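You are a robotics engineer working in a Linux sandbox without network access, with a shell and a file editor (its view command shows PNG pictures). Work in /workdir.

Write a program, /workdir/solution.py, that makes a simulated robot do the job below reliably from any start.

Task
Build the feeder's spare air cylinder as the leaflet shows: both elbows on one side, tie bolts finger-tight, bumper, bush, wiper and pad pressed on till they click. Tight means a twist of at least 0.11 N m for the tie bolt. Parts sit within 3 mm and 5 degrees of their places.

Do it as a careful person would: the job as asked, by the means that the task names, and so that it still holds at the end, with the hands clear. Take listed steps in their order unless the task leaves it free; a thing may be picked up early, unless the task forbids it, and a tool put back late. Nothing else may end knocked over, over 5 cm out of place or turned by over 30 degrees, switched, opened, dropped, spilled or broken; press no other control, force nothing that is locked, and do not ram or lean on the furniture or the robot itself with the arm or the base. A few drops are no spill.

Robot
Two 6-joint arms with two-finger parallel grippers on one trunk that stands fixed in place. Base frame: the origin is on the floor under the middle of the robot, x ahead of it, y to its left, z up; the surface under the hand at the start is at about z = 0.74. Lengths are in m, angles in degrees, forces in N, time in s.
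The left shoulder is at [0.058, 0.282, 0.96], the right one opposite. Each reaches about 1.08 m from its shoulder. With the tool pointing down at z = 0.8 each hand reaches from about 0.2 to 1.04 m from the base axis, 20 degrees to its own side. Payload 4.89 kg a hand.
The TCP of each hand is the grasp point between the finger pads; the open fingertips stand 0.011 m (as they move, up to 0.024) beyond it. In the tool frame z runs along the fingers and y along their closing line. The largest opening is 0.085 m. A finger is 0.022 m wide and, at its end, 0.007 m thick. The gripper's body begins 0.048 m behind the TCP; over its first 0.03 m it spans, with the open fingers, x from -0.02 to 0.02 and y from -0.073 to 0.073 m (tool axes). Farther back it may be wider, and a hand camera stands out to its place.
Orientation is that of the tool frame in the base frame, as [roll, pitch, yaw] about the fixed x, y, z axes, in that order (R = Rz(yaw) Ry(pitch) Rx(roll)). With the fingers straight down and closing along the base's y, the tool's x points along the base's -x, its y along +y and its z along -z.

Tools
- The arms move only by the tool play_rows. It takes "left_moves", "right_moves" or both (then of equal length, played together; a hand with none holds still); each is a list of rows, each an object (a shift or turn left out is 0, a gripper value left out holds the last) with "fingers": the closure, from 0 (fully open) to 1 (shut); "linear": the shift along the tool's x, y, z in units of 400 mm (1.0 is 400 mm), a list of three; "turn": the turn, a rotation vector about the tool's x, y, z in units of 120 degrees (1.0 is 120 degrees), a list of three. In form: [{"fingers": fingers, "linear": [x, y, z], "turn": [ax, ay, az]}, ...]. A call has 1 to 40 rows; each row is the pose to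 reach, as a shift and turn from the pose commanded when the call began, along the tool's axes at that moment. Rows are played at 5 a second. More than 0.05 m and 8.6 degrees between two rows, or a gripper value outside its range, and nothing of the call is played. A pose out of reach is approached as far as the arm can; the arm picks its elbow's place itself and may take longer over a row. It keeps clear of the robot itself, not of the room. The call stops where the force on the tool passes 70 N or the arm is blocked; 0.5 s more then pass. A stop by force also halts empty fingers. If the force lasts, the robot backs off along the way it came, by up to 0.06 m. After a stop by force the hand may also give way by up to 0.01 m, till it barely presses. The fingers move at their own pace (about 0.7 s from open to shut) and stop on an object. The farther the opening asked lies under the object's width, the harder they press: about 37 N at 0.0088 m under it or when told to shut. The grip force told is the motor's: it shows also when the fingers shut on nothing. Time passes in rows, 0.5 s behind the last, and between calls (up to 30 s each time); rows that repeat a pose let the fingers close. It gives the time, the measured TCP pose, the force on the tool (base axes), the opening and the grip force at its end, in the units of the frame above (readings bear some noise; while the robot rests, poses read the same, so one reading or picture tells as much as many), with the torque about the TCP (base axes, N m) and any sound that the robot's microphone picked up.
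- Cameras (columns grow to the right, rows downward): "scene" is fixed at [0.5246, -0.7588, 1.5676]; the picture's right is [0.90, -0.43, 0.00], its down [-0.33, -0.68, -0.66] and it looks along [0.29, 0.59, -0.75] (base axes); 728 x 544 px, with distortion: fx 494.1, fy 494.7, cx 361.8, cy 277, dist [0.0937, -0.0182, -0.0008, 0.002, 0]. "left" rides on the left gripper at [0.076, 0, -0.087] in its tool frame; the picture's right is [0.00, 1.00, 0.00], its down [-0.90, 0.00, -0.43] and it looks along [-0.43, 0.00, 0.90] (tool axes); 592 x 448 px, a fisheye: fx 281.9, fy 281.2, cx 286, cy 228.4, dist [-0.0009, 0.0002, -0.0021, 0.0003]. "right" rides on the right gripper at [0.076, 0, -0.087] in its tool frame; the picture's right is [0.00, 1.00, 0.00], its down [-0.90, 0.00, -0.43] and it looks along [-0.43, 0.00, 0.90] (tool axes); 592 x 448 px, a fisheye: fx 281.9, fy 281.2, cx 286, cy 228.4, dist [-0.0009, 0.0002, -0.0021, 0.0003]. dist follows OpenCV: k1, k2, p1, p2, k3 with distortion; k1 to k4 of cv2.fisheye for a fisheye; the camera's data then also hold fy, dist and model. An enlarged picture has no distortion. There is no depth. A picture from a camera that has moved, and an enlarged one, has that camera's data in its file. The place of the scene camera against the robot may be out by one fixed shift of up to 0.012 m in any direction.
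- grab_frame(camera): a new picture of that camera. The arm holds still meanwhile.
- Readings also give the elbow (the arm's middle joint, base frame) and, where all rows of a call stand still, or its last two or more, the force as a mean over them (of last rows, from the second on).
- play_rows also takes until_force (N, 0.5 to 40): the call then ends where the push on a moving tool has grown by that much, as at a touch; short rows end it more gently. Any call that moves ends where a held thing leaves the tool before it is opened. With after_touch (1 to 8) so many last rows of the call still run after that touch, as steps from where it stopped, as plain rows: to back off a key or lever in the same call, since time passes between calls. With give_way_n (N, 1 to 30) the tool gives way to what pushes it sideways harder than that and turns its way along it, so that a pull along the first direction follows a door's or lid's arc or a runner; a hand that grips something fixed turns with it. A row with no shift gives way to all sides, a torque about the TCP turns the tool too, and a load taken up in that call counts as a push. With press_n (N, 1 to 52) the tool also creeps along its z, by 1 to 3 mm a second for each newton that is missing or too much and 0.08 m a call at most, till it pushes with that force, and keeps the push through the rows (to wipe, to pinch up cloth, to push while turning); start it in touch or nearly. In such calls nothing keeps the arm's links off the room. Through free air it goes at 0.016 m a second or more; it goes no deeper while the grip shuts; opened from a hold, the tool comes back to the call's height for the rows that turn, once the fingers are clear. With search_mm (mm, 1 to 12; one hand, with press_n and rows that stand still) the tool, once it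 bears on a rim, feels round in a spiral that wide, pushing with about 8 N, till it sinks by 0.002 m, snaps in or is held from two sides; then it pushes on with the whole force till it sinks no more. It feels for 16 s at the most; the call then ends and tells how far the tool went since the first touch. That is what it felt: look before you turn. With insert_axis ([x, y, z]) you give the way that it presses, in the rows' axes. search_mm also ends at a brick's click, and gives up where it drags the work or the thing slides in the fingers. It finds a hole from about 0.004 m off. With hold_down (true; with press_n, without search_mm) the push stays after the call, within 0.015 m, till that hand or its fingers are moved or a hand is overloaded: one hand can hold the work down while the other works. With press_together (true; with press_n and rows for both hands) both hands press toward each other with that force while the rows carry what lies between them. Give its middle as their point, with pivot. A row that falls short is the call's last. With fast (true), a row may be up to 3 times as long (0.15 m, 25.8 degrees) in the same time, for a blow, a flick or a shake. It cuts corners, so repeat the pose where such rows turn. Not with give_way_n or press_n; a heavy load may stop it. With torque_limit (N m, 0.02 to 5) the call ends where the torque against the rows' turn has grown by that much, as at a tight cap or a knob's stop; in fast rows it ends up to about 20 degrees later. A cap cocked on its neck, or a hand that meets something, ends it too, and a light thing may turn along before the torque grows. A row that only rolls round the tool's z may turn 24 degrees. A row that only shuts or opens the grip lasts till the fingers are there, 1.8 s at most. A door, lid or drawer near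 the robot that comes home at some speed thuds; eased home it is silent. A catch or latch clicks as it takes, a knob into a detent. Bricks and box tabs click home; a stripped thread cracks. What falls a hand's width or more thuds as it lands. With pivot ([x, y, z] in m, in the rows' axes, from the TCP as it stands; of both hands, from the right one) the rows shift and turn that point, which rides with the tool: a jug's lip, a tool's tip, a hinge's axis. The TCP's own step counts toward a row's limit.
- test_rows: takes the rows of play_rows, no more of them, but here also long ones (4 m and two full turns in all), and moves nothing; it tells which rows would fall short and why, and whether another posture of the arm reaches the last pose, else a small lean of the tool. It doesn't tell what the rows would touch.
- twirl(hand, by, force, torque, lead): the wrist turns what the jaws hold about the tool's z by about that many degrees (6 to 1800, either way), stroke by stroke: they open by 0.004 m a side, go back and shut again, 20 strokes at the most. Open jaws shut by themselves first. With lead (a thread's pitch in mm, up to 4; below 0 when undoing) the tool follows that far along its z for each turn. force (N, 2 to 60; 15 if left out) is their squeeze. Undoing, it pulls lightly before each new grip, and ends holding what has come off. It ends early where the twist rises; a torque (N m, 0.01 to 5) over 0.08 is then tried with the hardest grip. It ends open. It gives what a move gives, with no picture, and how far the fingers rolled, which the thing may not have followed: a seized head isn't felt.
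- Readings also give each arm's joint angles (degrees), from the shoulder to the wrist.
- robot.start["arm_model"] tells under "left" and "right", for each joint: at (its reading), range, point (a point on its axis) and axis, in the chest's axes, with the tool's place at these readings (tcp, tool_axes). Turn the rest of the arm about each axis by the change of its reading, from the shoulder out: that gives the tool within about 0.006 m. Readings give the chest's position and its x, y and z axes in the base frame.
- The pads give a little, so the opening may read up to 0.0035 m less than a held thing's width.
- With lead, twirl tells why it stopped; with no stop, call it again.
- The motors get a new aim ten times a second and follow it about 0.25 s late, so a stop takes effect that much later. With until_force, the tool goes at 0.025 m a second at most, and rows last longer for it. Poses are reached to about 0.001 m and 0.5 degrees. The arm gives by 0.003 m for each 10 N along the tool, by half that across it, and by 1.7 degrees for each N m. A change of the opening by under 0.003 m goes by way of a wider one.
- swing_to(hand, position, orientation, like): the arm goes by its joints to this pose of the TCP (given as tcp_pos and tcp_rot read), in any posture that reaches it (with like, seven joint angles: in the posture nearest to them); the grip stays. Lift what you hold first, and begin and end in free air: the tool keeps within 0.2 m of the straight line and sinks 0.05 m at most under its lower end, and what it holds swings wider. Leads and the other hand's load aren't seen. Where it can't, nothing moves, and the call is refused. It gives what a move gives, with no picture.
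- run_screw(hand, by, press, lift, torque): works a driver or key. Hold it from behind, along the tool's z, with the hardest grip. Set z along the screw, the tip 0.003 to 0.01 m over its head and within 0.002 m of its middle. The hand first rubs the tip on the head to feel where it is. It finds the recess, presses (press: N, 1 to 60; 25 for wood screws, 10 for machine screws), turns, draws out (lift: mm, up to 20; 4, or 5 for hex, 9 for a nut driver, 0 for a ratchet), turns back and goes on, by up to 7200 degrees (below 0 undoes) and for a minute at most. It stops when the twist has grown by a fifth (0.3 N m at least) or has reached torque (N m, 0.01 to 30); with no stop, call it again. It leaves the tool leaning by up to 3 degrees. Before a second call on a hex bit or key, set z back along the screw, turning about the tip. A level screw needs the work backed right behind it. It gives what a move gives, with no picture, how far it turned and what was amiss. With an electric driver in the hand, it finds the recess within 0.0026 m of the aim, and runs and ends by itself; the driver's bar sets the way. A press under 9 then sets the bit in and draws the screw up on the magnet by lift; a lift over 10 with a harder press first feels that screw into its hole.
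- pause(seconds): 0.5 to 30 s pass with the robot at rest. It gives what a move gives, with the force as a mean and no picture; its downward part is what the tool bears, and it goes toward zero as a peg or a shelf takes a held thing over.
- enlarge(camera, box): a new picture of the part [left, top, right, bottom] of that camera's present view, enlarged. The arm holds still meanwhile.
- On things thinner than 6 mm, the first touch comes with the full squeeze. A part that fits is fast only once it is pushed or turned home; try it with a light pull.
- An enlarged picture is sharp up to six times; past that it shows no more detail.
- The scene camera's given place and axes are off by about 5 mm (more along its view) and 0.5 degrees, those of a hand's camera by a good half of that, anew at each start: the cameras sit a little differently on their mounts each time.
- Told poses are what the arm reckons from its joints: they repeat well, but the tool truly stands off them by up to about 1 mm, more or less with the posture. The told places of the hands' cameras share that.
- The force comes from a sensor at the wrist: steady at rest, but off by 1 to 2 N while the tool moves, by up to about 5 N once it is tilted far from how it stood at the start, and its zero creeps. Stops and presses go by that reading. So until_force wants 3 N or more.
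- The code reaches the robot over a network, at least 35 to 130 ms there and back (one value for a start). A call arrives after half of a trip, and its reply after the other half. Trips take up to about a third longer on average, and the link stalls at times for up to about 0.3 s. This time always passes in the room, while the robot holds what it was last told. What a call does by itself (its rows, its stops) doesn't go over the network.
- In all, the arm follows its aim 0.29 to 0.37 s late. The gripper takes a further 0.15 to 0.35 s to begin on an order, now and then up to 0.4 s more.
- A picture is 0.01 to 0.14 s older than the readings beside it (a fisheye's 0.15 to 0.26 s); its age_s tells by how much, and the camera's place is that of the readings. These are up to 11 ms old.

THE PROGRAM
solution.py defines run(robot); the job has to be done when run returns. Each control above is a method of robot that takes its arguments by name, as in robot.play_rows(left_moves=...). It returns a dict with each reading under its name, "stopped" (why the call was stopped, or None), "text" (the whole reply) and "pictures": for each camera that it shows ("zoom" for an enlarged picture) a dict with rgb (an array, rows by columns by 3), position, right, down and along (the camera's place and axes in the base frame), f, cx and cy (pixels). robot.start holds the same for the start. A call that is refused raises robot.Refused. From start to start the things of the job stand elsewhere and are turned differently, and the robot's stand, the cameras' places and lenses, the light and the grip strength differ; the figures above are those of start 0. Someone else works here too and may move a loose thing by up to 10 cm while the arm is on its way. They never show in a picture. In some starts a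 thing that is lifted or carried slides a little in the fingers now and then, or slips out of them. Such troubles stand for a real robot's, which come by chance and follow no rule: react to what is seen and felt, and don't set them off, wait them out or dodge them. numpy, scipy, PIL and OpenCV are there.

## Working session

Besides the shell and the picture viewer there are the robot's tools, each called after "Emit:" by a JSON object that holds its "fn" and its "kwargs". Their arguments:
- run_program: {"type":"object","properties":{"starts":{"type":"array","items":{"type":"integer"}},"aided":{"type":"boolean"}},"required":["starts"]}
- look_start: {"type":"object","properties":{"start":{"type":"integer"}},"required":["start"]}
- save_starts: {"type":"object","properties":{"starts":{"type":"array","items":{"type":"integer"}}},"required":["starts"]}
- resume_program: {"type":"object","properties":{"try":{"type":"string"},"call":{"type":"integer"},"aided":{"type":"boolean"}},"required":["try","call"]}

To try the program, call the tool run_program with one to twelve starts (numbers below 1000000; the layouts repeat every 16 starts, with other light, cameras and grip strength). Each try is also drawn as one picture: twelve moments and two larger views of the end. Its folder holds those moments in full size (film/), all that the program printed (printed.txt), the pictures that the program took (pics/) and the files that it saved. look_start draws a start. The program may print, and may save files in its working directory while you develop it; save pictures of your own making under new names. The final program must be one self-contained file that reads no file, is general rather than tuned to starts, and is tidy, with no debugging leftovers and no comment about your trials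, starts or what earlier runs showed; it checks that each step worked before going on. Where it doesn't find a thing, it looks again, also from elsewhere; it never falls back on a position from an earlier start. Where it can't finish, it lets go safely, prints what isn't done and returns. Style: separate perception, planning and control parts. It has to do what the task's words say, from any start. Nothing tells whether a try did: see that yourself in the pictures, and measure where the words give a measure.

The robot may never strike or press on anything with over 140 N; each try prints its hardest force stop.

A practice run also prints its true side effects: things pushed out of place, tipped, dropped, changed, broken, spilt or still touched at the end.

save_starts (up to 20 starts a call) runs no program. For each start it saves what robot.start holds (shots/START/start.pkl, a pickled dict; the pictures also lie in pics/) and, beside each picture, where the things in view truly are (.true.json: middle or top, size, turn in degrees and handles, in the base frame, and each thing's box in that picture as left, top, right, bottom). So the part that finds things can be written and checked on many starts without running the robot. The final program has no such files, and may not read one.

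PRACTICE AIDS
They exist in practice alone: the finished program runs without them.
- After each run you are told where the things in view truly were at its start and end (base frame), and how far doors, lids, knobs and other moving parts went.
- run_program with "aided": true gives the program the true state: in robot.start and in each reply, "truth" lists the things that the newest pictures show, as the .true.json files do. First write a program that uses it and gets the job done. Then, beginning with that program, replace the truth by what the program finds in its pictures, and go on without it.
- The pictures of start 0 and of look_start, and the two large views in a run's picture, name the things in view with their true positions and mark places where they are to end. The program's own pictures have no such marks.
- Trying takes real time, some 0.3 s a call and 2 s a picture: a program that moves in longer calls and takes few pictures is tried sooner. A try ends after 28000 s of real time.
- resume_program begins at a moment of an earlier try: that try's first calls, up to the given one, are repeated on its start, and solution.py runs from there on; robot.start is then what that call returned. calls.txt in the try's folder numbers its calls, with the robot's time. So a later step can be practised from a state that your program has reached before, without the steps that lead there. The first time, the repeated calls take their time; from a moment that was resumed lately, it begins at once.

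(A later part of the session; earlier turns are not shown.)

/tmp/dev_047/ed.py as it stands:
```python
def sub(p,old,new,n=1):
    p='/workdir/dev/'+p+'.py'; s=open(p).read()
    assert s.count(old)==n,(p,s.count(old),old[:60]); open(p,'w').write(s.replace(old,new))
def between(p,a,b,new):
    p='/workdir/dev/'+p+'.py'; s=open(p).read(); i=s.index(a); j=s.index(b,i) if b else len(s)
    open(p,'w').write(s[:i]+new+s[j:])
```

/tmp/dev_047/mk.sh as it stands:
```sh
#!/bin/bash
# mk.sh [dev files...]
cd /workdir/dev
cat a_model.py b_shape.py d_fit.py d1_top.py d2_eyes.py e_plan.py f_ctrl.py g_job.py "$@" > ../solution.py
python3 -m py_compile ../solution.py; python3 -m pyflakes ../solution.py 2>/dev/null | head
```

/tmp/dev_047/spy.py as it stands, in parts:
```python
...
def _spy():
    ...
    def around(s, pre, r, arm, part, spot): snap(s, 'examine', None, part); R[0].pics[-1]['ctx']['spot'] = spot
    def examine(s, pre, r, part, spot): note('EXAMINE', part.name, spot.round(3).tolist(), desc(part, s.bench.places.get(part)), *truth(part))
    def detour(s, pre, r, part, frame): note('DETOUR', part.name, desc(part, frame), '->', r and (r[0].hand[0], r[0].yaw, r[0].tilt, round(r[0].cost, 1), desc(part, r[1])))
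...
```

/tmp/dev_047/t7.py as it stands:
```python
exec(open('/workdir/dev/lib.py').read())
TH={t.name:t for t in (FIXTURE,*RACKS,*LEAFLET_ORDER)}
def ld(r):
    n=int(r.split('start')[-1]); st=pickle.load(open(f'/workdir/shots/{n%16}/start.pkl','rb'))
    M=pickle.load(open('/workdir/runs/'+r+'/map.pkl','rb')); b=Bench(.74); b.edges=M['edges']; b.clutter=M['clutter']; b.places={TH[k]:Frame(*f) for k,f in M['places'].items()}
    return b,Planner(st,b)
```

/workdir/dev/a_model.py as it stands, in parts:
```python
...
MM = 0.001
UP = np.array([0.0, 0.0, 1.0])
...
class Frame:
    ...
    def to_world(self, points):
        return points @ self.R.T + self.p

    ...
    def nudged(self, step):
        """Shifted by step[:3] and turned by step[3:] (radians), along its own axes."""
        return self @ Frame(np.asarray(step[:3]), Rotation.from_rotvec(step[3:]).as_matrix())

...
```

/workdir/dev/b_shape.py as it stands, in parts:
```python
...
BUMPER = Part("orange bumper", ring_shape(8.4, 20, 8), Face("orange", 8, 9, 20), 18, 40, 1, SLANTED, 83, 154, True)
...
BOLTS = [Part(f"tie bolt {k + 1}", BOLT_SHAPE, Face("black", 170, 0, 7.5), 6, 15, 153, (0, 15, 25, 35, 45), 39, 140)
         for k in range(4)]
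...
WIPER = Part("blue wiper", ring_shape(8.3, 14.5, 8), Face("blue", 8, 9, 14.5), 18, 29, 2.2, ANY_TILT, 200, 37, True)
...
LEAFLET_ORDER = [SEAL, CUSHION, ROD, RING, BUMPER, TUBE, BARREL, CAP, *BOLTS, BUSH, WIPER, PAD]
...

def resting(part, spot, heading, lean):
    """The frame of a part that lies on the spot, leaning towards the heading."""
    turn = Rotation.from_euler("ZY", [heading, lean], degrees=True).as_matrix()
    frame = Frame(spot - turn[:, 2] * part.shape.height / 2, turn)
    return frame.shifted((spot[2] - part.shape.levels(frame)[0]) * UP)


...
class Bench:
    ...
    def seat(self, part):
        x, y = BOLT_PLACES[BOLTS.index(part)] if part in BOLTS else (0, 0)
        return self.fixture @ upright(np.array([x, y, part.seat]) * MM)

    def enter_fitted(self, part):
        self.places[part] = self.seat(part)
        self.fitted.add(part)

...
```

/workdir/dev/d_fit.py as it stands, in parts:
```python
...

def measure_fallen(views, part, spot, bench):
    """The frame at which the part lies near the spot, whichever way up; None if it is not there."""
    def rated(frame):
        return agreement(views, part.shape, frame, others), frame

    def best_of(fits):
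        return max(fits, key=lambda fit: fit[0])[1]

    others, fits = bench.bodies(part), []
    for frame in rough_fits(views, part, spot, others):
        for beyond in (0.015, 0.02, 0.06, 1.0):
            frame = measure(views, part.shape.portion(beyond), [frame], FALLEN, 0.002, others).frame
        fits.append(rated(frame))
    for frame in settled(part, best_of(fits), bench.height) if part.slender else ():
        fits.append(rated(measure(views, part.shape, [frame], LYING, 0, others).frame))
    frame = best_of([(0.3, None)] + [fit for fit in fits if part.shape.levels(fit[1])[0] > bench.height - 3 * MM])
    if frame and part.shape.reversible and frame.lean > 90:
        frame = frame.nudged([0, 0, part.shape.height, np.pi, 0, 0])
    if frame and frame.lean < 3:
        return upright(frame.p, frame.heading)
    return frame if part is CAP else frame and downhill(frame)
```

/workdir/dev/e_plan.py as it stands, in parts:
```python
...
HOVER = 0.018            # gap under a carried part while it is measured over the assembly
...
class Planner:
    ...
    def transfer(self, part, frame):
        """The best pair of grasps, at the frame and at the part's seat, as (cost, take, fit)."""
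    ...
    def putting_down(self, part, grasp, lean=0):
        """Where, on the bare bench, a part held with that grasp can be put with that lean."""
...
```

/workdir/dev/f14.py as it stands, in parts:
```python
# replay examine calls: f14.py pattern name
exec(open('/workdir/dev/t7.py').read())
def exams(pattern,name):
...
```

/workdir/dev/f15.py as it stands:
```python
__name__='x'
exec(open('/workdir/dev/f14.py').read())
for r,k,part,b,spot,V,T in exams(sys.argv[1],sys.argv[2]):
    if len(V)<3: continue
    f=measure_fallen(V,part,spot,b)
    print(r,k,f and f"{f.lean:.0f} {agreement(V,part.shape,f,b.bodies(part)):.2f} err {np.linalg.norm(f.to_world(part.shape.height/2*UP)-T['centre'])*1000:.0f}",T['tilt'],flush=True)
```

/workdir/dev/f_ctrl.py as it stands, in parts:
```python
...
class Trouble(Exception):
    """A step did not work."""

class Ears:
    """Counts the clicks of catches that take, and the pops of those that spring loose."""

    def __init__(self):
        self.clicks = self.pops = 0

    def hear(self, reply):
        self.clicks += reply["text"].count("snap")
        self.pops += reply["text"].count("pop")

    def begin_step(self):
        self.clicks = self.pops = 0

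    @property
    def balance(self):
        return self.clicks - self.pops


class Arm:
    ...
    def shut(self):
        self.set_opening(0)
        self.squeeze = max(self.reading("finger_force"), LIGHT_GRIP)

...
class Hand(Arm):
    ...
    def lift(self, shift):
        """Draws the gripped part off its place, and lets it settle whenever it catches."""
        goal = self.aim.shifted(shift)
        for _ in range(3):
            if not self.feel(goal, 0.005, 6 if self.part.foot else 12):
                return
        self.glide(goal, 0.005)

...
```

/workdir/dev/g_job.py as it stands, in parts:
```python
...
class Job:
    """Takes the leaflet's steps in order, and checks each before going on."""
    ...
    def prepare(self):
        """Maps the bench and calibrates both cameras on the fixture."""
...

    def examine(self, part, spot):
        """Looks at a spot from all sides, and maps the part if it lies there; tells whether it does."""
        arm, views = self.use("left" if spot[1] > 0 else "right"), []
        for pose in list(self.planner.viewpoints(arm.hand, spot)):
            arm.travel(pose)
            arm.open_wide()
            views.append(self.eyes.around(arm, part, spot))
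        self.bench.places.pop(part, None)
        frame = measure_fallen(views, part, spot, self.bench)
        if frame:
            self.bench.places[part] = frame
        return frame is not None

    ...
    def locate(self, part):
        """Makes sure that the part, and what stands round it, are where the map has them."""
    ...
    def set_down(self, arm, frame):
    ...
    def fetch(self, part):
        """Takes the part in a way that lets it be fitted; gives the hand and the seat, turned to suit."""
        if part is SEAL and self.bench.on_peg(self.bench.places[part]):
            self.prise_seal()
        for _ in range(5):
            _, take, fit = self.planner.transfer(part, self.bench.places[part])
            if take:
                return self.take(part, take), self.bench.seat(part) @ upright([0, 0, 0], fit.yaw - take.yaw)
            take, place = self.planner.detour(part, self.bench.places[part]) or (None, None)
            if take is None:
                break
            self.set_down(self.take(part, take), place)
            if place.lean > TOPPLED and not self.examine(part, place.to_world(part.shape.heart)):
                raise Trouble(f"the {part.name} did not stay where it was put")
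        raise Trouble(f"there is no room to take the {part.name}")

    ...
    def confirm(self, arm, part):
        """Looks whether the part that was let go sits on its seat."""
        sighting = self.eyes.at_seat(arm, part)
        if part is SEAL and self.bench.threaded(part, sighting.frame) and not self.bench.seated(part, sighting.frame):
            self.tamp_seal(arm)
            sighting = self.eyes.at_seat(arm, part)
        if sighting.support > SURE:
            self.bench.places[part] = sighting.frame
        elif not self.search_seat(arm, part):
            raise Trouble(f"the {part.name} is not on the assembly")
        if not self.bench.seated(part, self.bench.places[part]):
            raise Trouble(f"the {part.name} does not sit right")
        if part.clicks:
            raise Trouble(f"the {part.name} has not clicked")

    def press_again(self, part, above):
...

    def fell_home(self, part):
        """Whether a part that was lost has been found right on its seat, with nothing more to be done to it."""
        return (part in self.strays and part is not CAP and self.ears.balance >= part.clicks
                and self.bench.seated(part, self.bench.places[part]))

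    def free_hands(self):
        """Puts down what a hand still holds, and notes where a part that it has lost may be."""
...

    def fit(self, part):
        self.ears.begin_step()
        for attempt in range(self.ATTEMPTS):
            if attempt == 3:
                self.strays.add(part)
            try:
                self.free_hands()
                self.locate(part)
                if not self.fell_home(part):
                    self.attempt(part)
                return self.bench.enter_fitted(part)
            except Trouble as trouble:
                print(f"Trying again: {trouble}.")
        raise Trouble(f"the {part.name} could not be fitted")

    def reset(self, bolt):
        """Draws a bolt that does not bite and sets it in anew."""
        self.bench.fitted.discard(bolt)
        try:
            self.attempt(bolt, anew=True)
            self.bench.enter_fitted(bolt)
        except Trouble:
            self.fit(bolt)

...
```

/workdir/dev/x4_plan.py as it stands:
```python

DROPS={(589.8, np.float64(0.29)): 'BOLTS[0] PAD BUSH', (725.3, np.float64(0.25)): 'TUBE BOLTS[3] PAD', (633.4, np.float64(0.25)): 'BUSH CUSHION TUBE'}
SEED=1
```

View /workdir/pics/m.png

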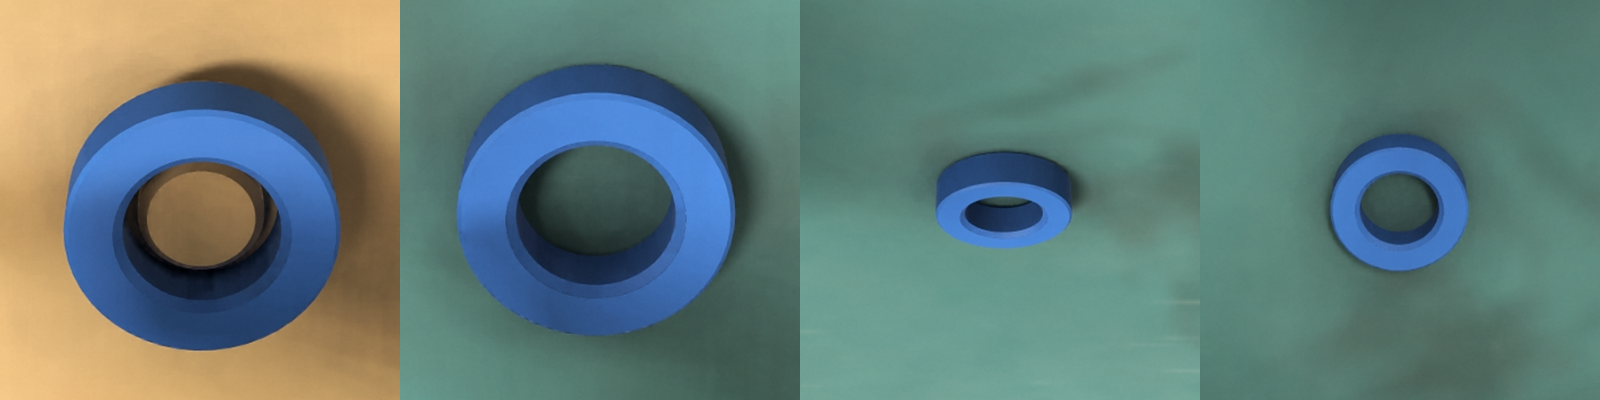

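```bash
cd /workdir; cat > /tmp/e.py <<'EOF'
exec(open('/workdir/dev/ed.py').read())
sub('b_shape','''def resting(part''','''def reversed_ends(part, frame):
    """The frame of a part in the same place, but with its top where its foot was."""
    return frame.nudged([0, 0, part.shape.height, np.pi, 0, 0])


def resting(part''')
sub('d_fit','''    if frame and part.shape.reversible and frame.lean > 90:
        frame = frame.nudged([0, 0, part.shape.height, np.pi, 0, 0])
''','''    if frame and part.shape.reversible and frame.axis @ topward < 0:
        frame = reversed_ends(part, frame)
''')
sub('d_fit','''def measure_fallen(views, part, spot, bench):
    """The frame at which the part lies near the spot, whichever way up; None if it is not there."""
''','''def measure_fallen(views, part, spot, bench, topward):
    """The frame at which the part lies near the spot, whichever way up; None if it is not there.

    Of two ends that look alike, the one that lies topward counts as the top.
    """
''')
sub('g_job','def examine(self, part, spot):','def examine(self, part, spot, topward=UP):')
sub('g_job','measure_fallen(views, part, spot, self.bench)','measure_fallen(views, part, spot, self.bench, topward)')
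sub('g_job','not self.examine(part, place.to_world(part.shape.heart)):','not self.examine(part, place.to_world(part.shape.heart), place.axis + 0.5 * UP):')
sub('g_job','''        if part.clicks:
            raise Trouble(f"the {part.name} has not clicked")
''','''        if part.clicks:
            raise NoClick(f"the {part.name} has not clicked")
''')
sub('f_ctrl','''class Ears:''','''class NoClick(Trouble):
    """A part sits in its place, but its catch does not take."""


class Ears:''')
sub('g_job','''    def fell_home(self''','''    def take_off_overturned(self, part):
        """Puts a ring that may have fallen upside down back on the bench: its faces look alike, but only one clicks."""
        grasp = self.planner.transfer(part, self.bench.places[part])[1]
        place = grasp and self.planner.putting_down(part, grasp)
        if place is None:
            raise Trouble(f"there is no room to turn the {part.name} over")
        arm = self.take(part, grasp)
        arm.shut()
        arm.lift((part.entry * MM + HOVER) * UP)
        self.set_down(arm, place)
        self.bench.places[part] = reversed_ends(part, place)

    def fell_home(self''')
between('g_job','    def fit(self, part):','    def reset(','''    def fit(self, part):
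        self.ears.begin_step()
        overturned = False
        for attempt in range(self.ATTEMPTS):
            if attempt == 3:
                self.strays.add(part)
            try:
                self.free_hands()
                if overturned:
                    self.take_off_overturned(part)
                else:
                    self.locate(part)
                if not self.fell_home(part):
                    self.attempt(part)
                return self.bench.enter_fitted(part)
            except Trouble as trouble:
                print(f"Trying again: {trouble}.")
                overturned = isinstance(trouble, NoClick) and part.shape.reversible and part in self.strays and not overturned
        raise Trouble(f"the {part.name} could not be fitted")

''')
EOF
python3 /tmp/e.py; sed -i 's/def examine(s, pre, r, part, spot):/def examine(s, pre, r, part, spot, *a):/' dev/spy.py; sed -i 's/measure_fallen(V,part,spot,b)/measure_fallen(V,part,spot,b,UP)/' dev/f15.py
cat > dev/x9.py <<'EOF'


def _build(s):
    s.prepare()
    for part in LEAFLET_ORDER:
        if part in BOLTS: s.bench.fitted.add(part); continue
        if part in (BUMPER, WIPER):
            s.locate(part)
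            g = s.planner.transfer(part, s.bench.places[part])[1]; place = s.planner.putting_down(part, g)
            s.set_down(s.take(part, g), place); s.bench.places[part] = reversed_ends(part, place)
            for _ in range(4):
                if s.bench.places[part].lean < 10: break
                take, place = s.planner.detour(part, s.bench.places[part]); s.set_down(s.take(part, take), place)
                s.examine(part, place.to_world(part.shape.heart), place.axis + 0.5 * UP)
            s.strays.add(part); print('overturned', part.name)
        s.fit(part)
Job.build = _build
EOF
dev/mk.sh rec.py x9.py spy.py
cat > /tmp/v.py <<'EOF'
exec(open('/workdir/dev/t7.py').read())
for r in ('047_start112','047_start119'):
  for part in (BUMPER,WIPER):
    b,P=ld(r)
    for q in LEAFLET_ORDER[:LEAFLET_ORDER.index(part)]: b.enter_fitted(q)
    b.places[part]=b.seat(part); g=P.transfer(part,b.places[part])[1]; f=reversed_ends(part,P.putting_down(part,g))
    for k in range(4):
        b.places[part]=f; t=time.time(); d=P.detour(part,f); print(r,part.name,round(f.lean),d and (d[0],round(d[1].lean)),round(time.time()-t))
        if not d or d[1].lean<10: break
        f=d[1]
EOF
OMP_NUM_THREADS=1 python3 /tmp/v.py | sed 's/np.float64//g; s/np.int64//g' | cut -c1-260
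```

```text
047_start112 orange bumper 180 (Grasp(hand='right', yaw=(165), tilt=-150, opening=0.051000000000000004, cost=(0.27629190420004307), offset=((-0.015090589201444002), (-1.3639708502431717e-18), (-0.006000000000000057))), 90) 2
047_start112 orange bumper 90 (Grasp(hand='right', yaw=180, tilt=-60, opening=0.051000000000000004, cost=(0.6492890396134571), offset=((-0.00027396390789498305), (-0.0010352761804100826), (0.001000000000000017))), 0) 1
047_start112 blue wiper 180 (Grasp(hand='right', yaw=(-180), tilt=-150, opening=0.04, cost=(0.3867015769967107), offset=((-0.012499999999999928), (-1.0444191458985941e-18), (-0.0071999999999999885))), 90) 5
047_start112 blue wiper 90 (Grasp(hand='right', yaw=0, tilt=45, opening=0.04, cost=(0.5308446638267237), offset=((-0.00305634918610412), (-7.619942528572586e-19), (-0.00019999999999985307))), 0) 14
047_start119 orange bumper 180 (Grasp(hand='right', yaw=(165), tilt=-150, opening=0.051000000000000004, cost=(0.27617479328259137), offset=((-0.015090589201444002), (-1.3639708502431717e-18), (-0.006000000000000057))), 90) 4
047_start119 orange bumper 90 (Grasp(hand='right', yaw=180, tilt=-60, opening=0.051000000000000004, cost=(0.5434833495947993), offset=((-0.00027396390789498305), (-0.0010352761804100826), (0.001000000000000017))), 0) 1
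047_start119 blue wiper 180 (Grasp(hand='right', yaw=(-180), tilt=-150, opening=0.04, cost=(0.3865825910227496), offset=((-0.012499999999999928), (-1.0444191458985941e-18), (-0.0071999999999999885))), 90) 4
047_start119 blue wiper 90 (Grasp(hand='right', yaw=180, tilt=-60, opening=0.04, cost=(0.4093840412176171), offset=((-0.001500000000000069), (9.527658382804182e-19), (-0.00019999999999997277))), 0) 1
```

```bash
cd /workdir; ls; ls dev; cat dev/mk.sh; cat dev/x9.py; wc -l dev/{a_model,b_shape,d_fit,d1_top,d2_eyes,e_plan,f_ctrl,g_job}.py
```

```text
__pycache__
dev
pics
runs
shots
solution.py
start0
a_model.py
audit.py
b_shape.py
base.py
cam.py
crop.py
d1_top.py
d2_eyes.py
d_fit.py
dbg.py
e1.py
e2.py
e3.py
e_plan.py
ed.py
f1.py
f10.py
f11.py
f12.py
f13.py
f14.py
f15.py
f2.py
f3.py
f4.py
f5.py
f6.py
f7.py
f8.py
f9.py
f_ctrl.py
fl.py
g.py
g_job.py
j1.py
lay.py
lib.py
m1.py
m2.py
m3.py
mc.py
mk.sh
mkres.py
mkres2.py
mkx.py
mont.py
nt.sh
old
rec.py
res_state.py
show.py
solution_dev_last.py
spy.py
t1.py
t10.py
t11.py
t12.py
t13.py
t14.py
t2.py
t3.py
t4.py
t5.py
t6.py
t7.py
t8.py
t9.py
tq.py
tq2.py
tr.sh
wp.py
x0.py
x1.py
x2.py
x3.py
x4.py
x4_plan.py
x5.py
x6.py
x7.py
x8.py
x9.py
#!/bin/bash
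# mk.sh [dev files...]
cd /workdir/dev
cat a_model.py b_shape.py d_fit.py d1_top.py d2_eyes.py e_plan.py f_ctrl.py g_job.py "$@" > ../solution.py
python3 -m py_compile ../solution.py; python3 -m pyflakes ../solution.py 2>/dev/null | head


def _build(s):
    s.prepare()
    for part in LEAFLET_ORDER:
        if part in BOLTS: s.bench.fitted.add(part); continue
        if part in (BUMPER, WIPER):
            s.locate(part)
            g = s.planner.transfer(part, s.bench.places[part])[1]; place = s.planner.putting_down(part, g)
            s.set_down(s.take(part, g), place); s.bench.places[part] = reversed_ends(part, place)
            for _ in range(4):
                if s.bench.places[part].lean < 10: break
                take, place = s.planner.detour(part, s.bench.places[part]); s.set_down(s.take(part, take), place)
                s.examine(part, place.to_world(part.shape.heart), place.axis + 0.5 * UP)
            s.strays.add(part); print('overturned', part.name)
        s.fit(part)
Job.build = _build
   109 dev/a_model.py
   305 dev/b_shape.py
   363 dev/d_fit.py
   209 dev/d1_top.py
   129 dev/d2_eyes.py
   506 dev/e_plan.py
   325 dev/f_ctrl.py
   379 dev/g_job.py
  2325 total
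```

```bash
cd /workdir; cat dev/g_job.py
```

```text
# ======================================================================================
# The job
# ======================================================================================

class Job:
    """Takes the leaflet's steps in order, and checks each before going on."""

    ATTEMPTS = 7
    SURVEY_SPOTS = {"left": [(0.58, 0.3), (0.88, 0.3), (0.88, 0.0)], "right": [(0.58, -0.36), (0.88, -0.36), (0.58, -0.02)]}

    def __init__(self, robot):
        self.bench = Bench(BENCH_HEIGHT)
        self.planner = Planner(robot.start, self.bench)
        self.eyes = Eyes(robot, self.bench)
        self.ears = Ears()
        readings = dict(robot.start)
        self.hands = {hand: Hand(robot, hand, readings, self.ears, self.planner) for hand in HANDS}
        self.surveys = 0
        self.first_survey = None
        self.origins = {}
        self.strays = set()
        self.unfinished = []

    def park(self, hand):
        rest = self.planner.rest(hand)
        if np.linalg.norm(self.hands[hand].tool.p - rest.p) > 0.02:
            self.hands[hand].travel(rest)

    def use(self, hand):
        """That hand, with the other one out of its way."""
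        self.park(HANDS[1 - HANDS.index(hand)])
        return self.hands[hand]

    # ---- finding things

    def survey(self):
        """Maps the loose things anew, each time from slightly different spots."""
        shift = about_z(130 * self.surveys)[:2, 0] * (0.06 if self.surveys else 0.0)
        self.surveys += 1
        views = []
        for hand, spots in self.SURVEY_SPOTS.items():
            arm = self.use(hand)
            for spot in spots:
                arm.travel(self.planner.lookout(hand, *(spot + shift)))
                arm.open_wide()
                views.append(self.eyes.wide(arm))
        before = {thing: self.bench.places.pop(thing) for thing in self.bench.loose()}
        survey = Survey(views, self.bench)
        survey.enter_all()
        self.bench.places = {**{thing: frame for thing, frame in before.items() if thing not in BOLTS}, **self.bench.places}
        return survey

    def prepare(self):
        """Maps the bench and calibrates both cameras on the fixture."""
        for hand, arm in self.hands.items():
            arm.glide(self.planner.rest(hand), 0.04)
        survey = self.survey()
        while self.surveys < 3 and not all(thing in self.bench.places for thing in (FIXTURE, *RACKS, *LEAFLET_ORDER)):
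            survey = self.survey()
        if FIXTURE not in self.bench.places:
            raise Trouble("the fixture was not found")
        sightings = [self.calibrate(self.use(hand)) for hand in HANDS]
        self.bench.places[FIXTURE] = Frame(np.mean([sighting.frame.p for sighting in sightings], axis=0),
                                           Rotation.from_matrix([s.frame.R for s in sightings]).mean().as_matrix())
        for view in survey.views:
            view.frame = view.frame.nudged(self.eyes.mounts[view.hand])
        survey.refine()
        self.first_survey = survey

    def calibrate(self, arm):
        for _ in range(3):
            views = []
            for pose in self.planner.viewpoints(arm.hand, self.bench.fixture.p + 0.04 * UP):
                arm.travel(pose)
                views.append(self.eyes.close_up(arm, FIXTURE.shape, self.bench.fixture, 0.016, (0.035, 1)))
            sighting = self.eyes.calibrate(arm.hand, views)
            if sighting.support > 0.5:
                self.bench.places[FIXTURE] = sighting.frame
                return sighting
        raise Trouble("the fixture could not be measured")

    def search_seat(self, arm, part):
        """Looks for the part on the assembly from two sides, and maps it if it is there; tells whether it is."""
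        for pose in list(self.planner.viewpoints(arm.hand, self.bench.seat(part).p + part.grip * MM * UP))[:2]:
            arm.travel(pose)
            arm.open_wide()
            sighting = self.eyes.at_seat(arm, part)
            if sighting.support > SURE and self.bench.threaded(part, sighting.frame):
                self.bench.places[part] = sighting.frame
                return True
        self.bench.places.pop(part, None)
        return False

    def examine(self, part, spot, topward=UP):
        """Looks at a spot from all sides, and maps the part if it lies there; tells whether it does."""
        arm, views = self.use("left" if spot[1] > 0 else "right"), []
        for pose in list(self.planner.viewpoints(arm.hand, spot)):
            arm.travel(pose)
            arm.open_wide()
            views.append(self.eyes.around(arm, part, spot))
        self.bench.places.pop(part, None)
        frame = measure_fallen(views, part, spot, self.bench, topward)
        if frame:
            self.bench.places[part] = frame
        return frame is not None

    def search(self, part, survey):
        """Looks for a part that may have fallen: where the survey hints at it, where it came from, on the assembly."""
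        mapped, origin = ([frame.to_world(part.shape.heart)] if frame else []
                          for frame in (self.bench.places.get(part), self.origins.get(part)))
        spots = mapped + survey.hints(self.first_survey, part) + origin
        if not (any(self.examine(part, spot) for spot in spots) or self.search_seat(self.use("right"), part)):
            raise Trouble(f"the {part.name} was not found")
        survey.enter_surroundings()

    def locate(self, part):
        """Makes sure that the part, and what stands round it, are where the map has them."""
        frame = self.bench.places.get(part)
        if frame and self.bench.threaded(part, frame):
            if part not in self.strays or self.search_seat(self.use("right"), part):
                return
        elif frame and part not in self.strays:
            arm = self.use("left" if frame.p[1] > 0 else "right")
            arm.travel(self.planner.lookout(arm.hand, frame.p[0] - 0.02, frame.p[1]))
            gone = self.eyes.missing(self.eyes.wide(arm))
            if not gone:
                return
            for thing in gone:
                del self.bench.places[thing]
        survey = self.survey()
        if part not in self.bench.places or (part in self.strays and part not in BOLTS):
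            self.search(part, survey)

    def sight(self, arm, part):
        """Measures the part from just above it."""
        sighting = self.eyes.standing(arm, part)
        if sighting.support < 0.5:
            del self.bench.places[part]
            raise Trouble(f"the {part.name} is not where it was")
        leaning_seal = part is SEAL and sighting.frame.lean > 4
        self.bench.places[part] = downhill(sighting.frame) if leaning_seal else sighting.frame
        return self.bench.places[part]

    # ---- fetching a part

    def prise_seal(self):
        """The seal sits too close round its peg to be gripped till one side of it is lifted."""
        way = self.planner.prising(self.bench.places[SEAL])
        if way is None:
            raise Trouble("there is no room to get at the seal")
        arm, side = self.use(way.hand), np.sign(way.tilt)
        arm.set_opening(way.opening)
        arm.travel(prising_pose(self.bench.places[SEAL], way.yaw, side, 34, 30))
        frame = self.sight(arm, SEAL)
        if self.bench.on_peg(frame):
            self.bench.places[SEAL] = prised(frame, way.yaw, side)
            arm.prise(frame, way)

    def take(self, part, grasp):
        """Grips the part and, unless it is on the assembly already, lifts it clear."""
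        arm, planned = self.use(grasp.hand), grasp.tool(part, self.bench.places[part])
        arm.set_opening(grasp.opening)
        arm.travel(planned.shifted((overlap(part, self.bench.places[part], planned) + 0.028) * UP))
        frame = self.sight(arm, part)
        turned = np.degrees(Rotation.from_matrix(planned.R.T @ grasp.tool(part, frame).R).magnitude())
        if turned > 20 or (part is SEAL and self.bench.on_peg(frame)) or not self.planner.still_clear(part, frame, grasp):
            raise Trouble(f"the {part.name} does not lie as expected")
        arm.grip(part, frame, grasp, lightly=part.clicks and self.bench.threaded(part, frame))
        del self.bench.places[part]
        if not self.bench.threaded(part, frame):
            self.origins[part] = frame
        if part is SEAL or not self.bench.threaded(part, frame):
            arm.lift(lift_for(part) * (frame.axis if part in BOLTS and frame.lean < TOPPLED else UP))
        return arm

    def set_down(self, arm, frame):
        part = arm.part
        arm.travel(arm.carrying(frame.shifted(lift_for(part) * UP)))
        if part in BOLTS and frame.lean < TOPPLED:
            arm.lower(frame, -4, 4)
        else:
            arm.peck(frame, np.zeros(3), 20, -4)
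        self.bench.places[part] = frame
        arm.withdraw()

    def fetch(self, part):
        """Takes the part in a way that lets it be fitted; gives the hand and the seat, turned to suit."""
        if part is SEAL and self.bench.on_peg(self.bench.places[part]):
            self.prise_seal()
        for _ in range(5):
            _, take, fit = self.planner.transfer(part, self.bench.places[part])
            if take:
                return self.take(part, take), self.bench.seat(part) @ upright([0, 0, 0], fit.yaw - take.yaw)
            take, place = self.planner.detour(part, self.bench.places[part]) or (None, None)
            if take is None:
                break
            self.set_down(self.take(part, take), place)
            if place.lean > TOPPLED and not self.examine(part, place.to_world(part.shape.heart), place.axis + 0.5 * UP):
                raise Trouble(f"the {part.name} did not stay where it was put")
        raise Trouble(f"there is no room to take the {part.name}")

    # ---- fitting a part

    def regauge(self, arm):
        """Measures how the part sits in the fingers."""
        sighting, view = self.eyes.in_hand(arm)
        if sighting.score > 0.65:
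            if sighting.frame.lean > 12 and arm.part not in BOLTS:
                raise Trouble(f"the {arm.part.name} sits askew in the fingers")
            arm.hold = arm.tool.inverse() @ sighting.frame
        return view

    def insert(self, arm, seat, anew):
        """Brings the held part down to its seat: from where it is if that is on the way, else from above."""
        part = arm.part
        pushed = part.clicks and part is not WIPER
        depth, home = (4, 6 if pushed else WIPER_LEFT) if part.clicks else (-4, 13 if part is SEAL else 2.2)
        for from_above in (anew or not self.bench.threaded(part, arm.held), True):
            if from_above:
                arm.travel(arm.carrying(seat.shifted((part.entry * MM + HOVER) * UP)))
                view = self.regauge(arm)
                if part in BOLTS and not arm.lower(seat.shifted(self.eyes.bolt_hole(arm, view)), part.entry - 8, part.entry - 4):
                    continue
            if pushed:
                arm.slacken()
            if arm.lower(seat, depth, home):
                if pushed and not arm.clicked():
                    arm.push_home(seat)
                return
        raise Trouble(f"the {part.name} does not go home")

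    def tamp_seal(self, arm):
        yaw, opening = tool_angles(arm.aim.R)[0], 0.052
        place = self.bench.seat(SEAL).p + (SEAL.shape.height + fingertip(opening)) * UP
        for turn in (0, -90 * np.sign(yaw or 1)):
            arm.tamp(Frame(place, tool_turn(yaw + turn, 0)), opening, [6])

    def confirm(self, arm, part):
        """Looks whether the part that was let go sits on its seat."""
        sighting = self.eyes.at_seat(arm, part)
        if part is SEAL and self.bench.threaded(part, sighting.frame) and not self.bench.seated(part, sighting.frame):
            self.tamp_seal(arm)
            sighting = self.eyes.at_seat(arm, part)
        if sighting.support > SURE:
            self.bench.places[part] = sighting.frame
        elif not self.search_seat(arm, part):
            raise Trouble(f"the {part.name} is not on the assembly")
        if not self.bench.seated(part, self.bench.places[part]):
            raise Trouble(f"the {part.name} does not sit right")
        if part.clicks:
            raise NoClick(f"the {part.name} has not clicked")

    def press_again(self, part, above):
        """Grips a part that may have sprung loose under a later one, and pushes it home."""
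        seat, grasp = self.bench.seat(part), self.planner.regripping(part, above)
        if grasp is None:
            raise Trouble(f"there is no room to press the {part.name} again")
        arm, rise = self.use(grasp.hand), part.entry * MM + HOVER
        arm.set_opening(grasp.opening)
        arm.travel(grasp.tool(part, seat).shifted(rise * UP))
        arm.grip(part, seat, grasp, lightly=True)
        arm.push_home(seat.shifted(-0.002 * UP))
        arm.let_go(grasp.opening)
        arm.rise(rise)

    def attempt(self, part, anew=False):
        arm, seat = self.fetch(part)
        self.insert(arm, seat, anew)
        self.bench.places[part] = self.bench.seat(part)
        on_top = arm.tool.shifted((overlap(part, arm.held, arm.tool) + (5 - arm.height_over(seat)) * MM) * UP)
        arm.withdraw()
        for beneath in CLICKED_BENEATH.get(part, ()):
            if self.ears.pops and self.ears.balance < part.clicks:
                self.press_again(beneath, part)
        if part.clicks and not arm.clicked():
            self.use(arm.hand).tamp(on_top, max(part.width - 14, 20) * MM, [12, 18])
        if not (part.clicks and arm.clicked()):
            self.confirm(arm, part)

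    def take_off_overturned(self, part):
        """Puts a ring that may have fallen upside down back on the bench: its faces look alike, but only one clicks."""
        grasp = self.planner.transfer(part, self.bench.places[part])[1]
        place = grasp and self.planner.putting_down(part, grasp)
        if place is None:
            raise Trouble(f"there is no room to turn the {part.name} over")
        arm = self.take(part, grasp)
        arm.shut()
        arm.lift((part.entry * MM + HOVER) * UP)
        self.set_down(arm, place)
        self.bench.places[part] = reversed_ends(part, place)

    def fell_home(self, part):
        """Whether a part that was lost has been found right on its seat, with nothing more to be done to it."""
        return (part in self.strays and part is not CAP and self.ears.balance >= part.clicks
                and self.bench.seated(part, self.bench.places[part]))

    def free_hands(self):
        """Puts down what a hand still holds, and notes where a part that it has lost may be."""
        for arm in self.hands.values():
            part = arm.part
            if part is None:
                continue
            if arm.holds(part, arm.grasp):
                origin = self.origins.get(part) or upright(self.planner.free_spots(arm.hand, part)[0])
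                pegged = part.foot and part not in BOLTS
                self.set_down(arm, pegged and self.planner.putting_down(part, arm.grasp) or origin)
                continue
            self.strays.add(part)
            if np.linalg.norm((arm.held.p - self.bench.seat(part).p)[:2]) < 0.012:
                self.bench.places[part] = self.bench.seat(part)
            arm.let_go()

    def fit(self, part):
        self.ears.begin_step()
        overturned = False
        for attempt in range(self.ATTEMPTS):
            if attempt == 3:
                self.strays.add(part)
            try:
                self.free_hands()
                if overturned:
                    self.take_off_overturned(part)
                else:
                    self.locate(part)
                if not self.fell_home(part):
                    self.attempt(part)
                return self.bench.enter_fitted(part)
            except Trouble as trouble:
                print(f"Trying again: {trouble}.")
                overturned = isinstance(trouble, NoClick) and part.shape.reversible and part in self.strays and not overturned
        raise Trouble(f"the {part.name} could not be fitted")

    def reset(self, bolt):
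        """Draws a bolt that does not bite and sets it in anew."""
        self.bench.fitted.discard(bolt)
        try:
            self.attempt(bolt, anew=True)
            self.bench.enter_fitted(bolt)
        except Trouble:
            self.fit(bolt)

    def tighten(self, bolt):
        for turn in range(4):
            if turn == 2:
                self.reset(bolt)
            try:
                grasp = self.planner.turning(bolt)
                if grasp is None:
                    raise Trouble(f"no hand can turn {bolt.name}")
                return self.use(grasp.hand).tighten(bolt, self.bench.seat(bolt), grasp)
            except Trouble as trouble:
                print(f"Trying again: {trouble}.")
        self.unfinished.append(f"{bolt.name} is not tight")

    def build(self):
        self.prepare()
        for part in LEAFLET_ORDER:
            self.fit(part)
            if part is BOLTS[-1]:
                for bolt in BOLTS:
                    self.tighten(bolt)

    def leave(self):
        self.free_hands()
        for hand in HANDS:
            self.park(hand)


def run(robot):
    job = Job(robot)
    for stage in (job.build, job.leave):
        try:
            stage()
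        except Trouble as trouble:
            print(f"Stopped: {trouble}.")
    undone = [f"the {part.name} is not fitted" for part in LEAFLET_ORDER if part not in job.bench.fitted] + job.unfinished
    print("Not done: " + "; ".join(undone) + "." if undone else "The cylinder is built.")
```

Emit:
{"fn": "run_program", "kwargs": {"starts": [16,19,21], "aided": true}}

```text
start 16: the program ran to its end; ended at 1983 s after 894 calls; force stops 0; side effects: none; picture: runs/051_start16/film.png
truly, at the start (base frame, m): green seal middle [0.752, 0.35, 0.76], turned -84.0 degrees; black cushion middle [0.728, -0.164, 0.746], turned -51.0 degrees; piston rod middle [0.866, 0.105, 0.833], turned -145.0 degrees; brown sensing ring middle [0.76, 0.27, 0.762], turned -84.0 degrees; white stop tube middle [0.706, 0.064, 0.751], turned -139.0 degrees; barrel middle [0.92, -0.18, 0.795], turned 167.0 degrees; front cap middle [0.76, -0.509, 0.761], turned 7.0 degrees; orange bumper middle [0.767, 0.201, 0.762], turned -84.0 degrees; flanged bush middle [0.953, -0.372, 0.754], turned -175.0 degrees; blue wiper middle [0.773, 0.141, 0.762], turned -84.0 degrees; red pusher pad middle [0.573, -0.178, 0.751], turned -144.0 degrees; tie bolt middle [0.797, -0.264, 0.831], turned -109.0 degrees; tie bolt middle [0.782, -0.306, 0.831], turned -109.0 degrees; tie bolt middle [0.767, -0.349, 0.831], turned -109.0 degrees; tie bolt middle [0.753, -0.391, 0.831], turned -109.0 degrees; bolt holder middle [0.774, -0.325, 0.765], turned -109.0 degrees
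truly, at the end (base frame, m): green seal middle [0.775, -0.04, 0.782], turned -71.0 degrees; piston rod middle [0.776, -0.04, 0.883], turned -160.0 degrees; barrel middle [0.775, -0.04, 0.84], turned -4.0 degrees; front cap middle [0.76, -0.04, 0.91], turned -90.0 degrees; flanged bush middle [0.775, -0.04, 0.926], turned -149.0 degrees; blue wiper middle [0.775, -0.04, 0.944], turned -180.0 degrees; red pusher pad middle [0.775, -0.04, 0.978], turned -144.0 degrees; tie bolt middle [0.797, -0.264, 0.831], turned -109.0 degrees; tie bolt middle [0.782, -0.306, 0.831], turned -109.0 degrees; tie bolt middle [0.767, -0.349, 0.831], turned -109.0 degrees; tie bolt middle [0.753, -0.391, 0.831], turned -109.0 degrees
[282] overturned orange bumper
[347] Trying again: the orange bumper has not clicked.
[466] Trying again: the barrel left the fingers.
[589] Trying again: the front cap is not where it was.
[730] overturned blue wiper
[793] Trying again: the blue wiper has not clicked.
[893] The cylinder is built.
[894] calls 894 real 1703 cpu 416

start 19: the program ran to its end; ended at 715 s after 339 calls; force stops 0; side effects: none; picture: runs/051_start19/film.png
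truly, at the start (base frame, m): green seal middle [0.717, 0.354, 0.76], turned -90.0 degrees; black cushion middle [0.716, 0.08, 0.746], turned -79.0 degrees; piston rod middle [0.866, -0.033, 0.833], turned -67.0 degrees; brown sensing ring middle [0.716, 0.274, 0.762], turned -90.0 degrees; white stop tube middle [0.921, 0.081, 0.751], turned -46.0 degrees; barrel middle [0.595, -0.003, 0.795], turned -41.0 degrees; front cap middle [0.584, -0.223, 0.761], turned 145.0 degrees; orange bumper middle [0.716, 0.204, 0.762], turned -90.0 degrees; flanged bush middle [0.62, -0.121, 0.754], turned -98.0 degrees; blue wiper middle [0.715, 0.144, 0.762], turned -90.0 degrees; red pusher pad middle [0.635, -0.414, 0.751], turned 110.0 degrees; tie bolt middle [0.866, -0.168, 0.831], turned -75.0 degrees; tie bolt middle [0.878, -0.211, 0.831], turned -75.0 degrees; tie bolt middle [0.889, -0.255, 0.831], turned -75.0 degrees; tie bolt middle [0.901, -0.298, 0.831], turned -75.0 degrees; peg board middle [0.716, 0.254, 0.751], turned -90.0 degrees
truly, at the end (base frame, m): green seal middle [0.725, -0.04, 0.782], turned -86.0 degrees; piston rod middle [0.726, -0.04, 0.883], turned -67.0 degrees; brown sensing ring middle [0.726, -0.04, 0.819], turned -121.0 degrees; white stop tube middle [0.921, 0.081, 0.751], turned -46.0 degrees; barrel middle [0.595, -0.003, 0.795], turned -41.0 degrees; front cap middle [0.584, -0.223, 0.761], turned 145.0 degrees; orange bumper middle [0.728, -0.294, 0.759], turned -150.0 degrees; flanged bush middle [0.62, -0.121, 0.754], turned -98.0 degrees; blue wiper middle [0.715, 0.144, 0.762], turned -91.0 degrees; red pusher pad middle [0.635, -0.414, 0.751], turned 110.0 degrees; tie bolt middle [0.866, -0.168, 0.831], turned -75.0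 degrees; tie bolt middle [0.878, -0.211, 0.831], turned -75.0 degrees; tie bolt middle [0.889, -0.255, 0.831], turned -75.0 degrees; tie bolt middle [0.901, -0.298, 0.831], turned -75.0 degrees; bolt holder middle [0.882, -0.232, 0.765], turned -75.0 degrees; steel parts dish middle [1.075, -0.32, 0.761], turned -90.0 degrees
[242] overturned orange bumper
[307] Trying again: the orange bumper has not clicked.
[338] Trying again: there is no clear way for the hand.
[338] Trying again: there is no clear way for the hand.
[338] Trying again: there is no clear way for the hand.
[338] Trying again: there is no clear way for the hand.
[338] Trying again: there is no clear way for the hand.
[338] Trying again: there is no clear way for the hand.
[338] Stopped: the orange bumper could not be fitted.
[338] Stopped: there is no clear way for the hand.
[338] Not done: the orange bumper is not fitted; the white stop tube is not fitted; the barrel is not fitted; the front cap is not fitted; the tie bolt 1 is not fitted; the tie bolt 2 is not fitted; the tie bolt 3 is not fitted; the tie bolt 4 is not fitted; the flanged bush is not fitted; the blue wiper is not fitted; the red pusher pad is not fitted.
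[339] calls 339 real 595 cpu 149

start 21: the program ran to its end; ended at 1519 s after 723 calls; force stops 0; side effects: none; picture: runs/051_start21/film.png
truly, at the start (base frame, m): green seal middle [0.63, 0.415, 0.76], turned -85.0 degrees; black cushion middle [0.839, -0.037, 0.746], turned 171.0 degrees; piston rod middle [0.493, 0.094, 0.833], turned 82.0 degrees; brown sensing ring middle [0.637, 0.335, 0.762], turned -85.0 degrees; white stop tube middle [0.746, 0.403, 0.751], turned 120.0 degrees; barrel middle [0.541, -0.016, 0.795], turned -130.0 degrees; front cap middle [0.427, -0.135, 0.761], turned -50.0 degrees; orange bumper middle [0.643, 0.265, 0.762], turned -85.0 degrees; flanged bush middle [0.73, -0.265, 0.754], turned -34.0 degrees; blue wiper middle [0.648, 0.206, 0.762], turned -85.0 degrees; red pusher pad middle [0.873, -0.19, 0.751], turned 8.0 degrees; tie bolt middle [0.769, -0.023, 0.831], turned -105.0 degrees; tie bolt middle [0.757, -0.066, 0.831], turned -105.0 degrees; tie bolt middle [0.746, -0.11, 0.831], turned -105.0 degrees; tie bolt middle [0.735, -0.153, 0.831], turned -105.0 degrees; peg board middle [0.639, 0.315, 0.751], turned -85.0 degrees
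truly, at the end (base frame, m): green seal middle [0.675, 0.06, 0.782], turned 24.0 degrees; piston rod middle [0.675, 0.06, 0.883], turned 95.0 degrees; barrel middle [0.675, 0.059, 0.84], turned -144.0 degrees; front cap middle [0.661, 0.06, 0.91], turned -89.0 degrees; flanged bush middle [0.675, 0.06, 0.926], turned -3.0 degrees; blue wiper middle [0.675, 0.06, 0.944], turned -87.0 degrees; red pusher pad middle [0.675, 0.06, 0.978], turned 38.0 degrees; tie bolt middle [0.769, -0.023, 0.831], turned -105.0 degrees; tie bolt middle [0.757, -0.066, 0.831], turned -105.0 degrees; tie bolt middle [0.746, -0.11, 0.831], turned -105.0 degrees; tie bolt middle [0.735, -0.153, 0.831], turned -105.0 degrees; peg board middle [0.639, 0.315, 0.751], turned -85.0 degrees
[245] overturned orange bumper
[310] Trying again: the orange bumper has not clicked.
[559] overturned blue wiper
[622] Trying again: the blue wiper has not clicked.
[722] The cylinder is built.
[723] calls 723 real 1248 cpu 289
```

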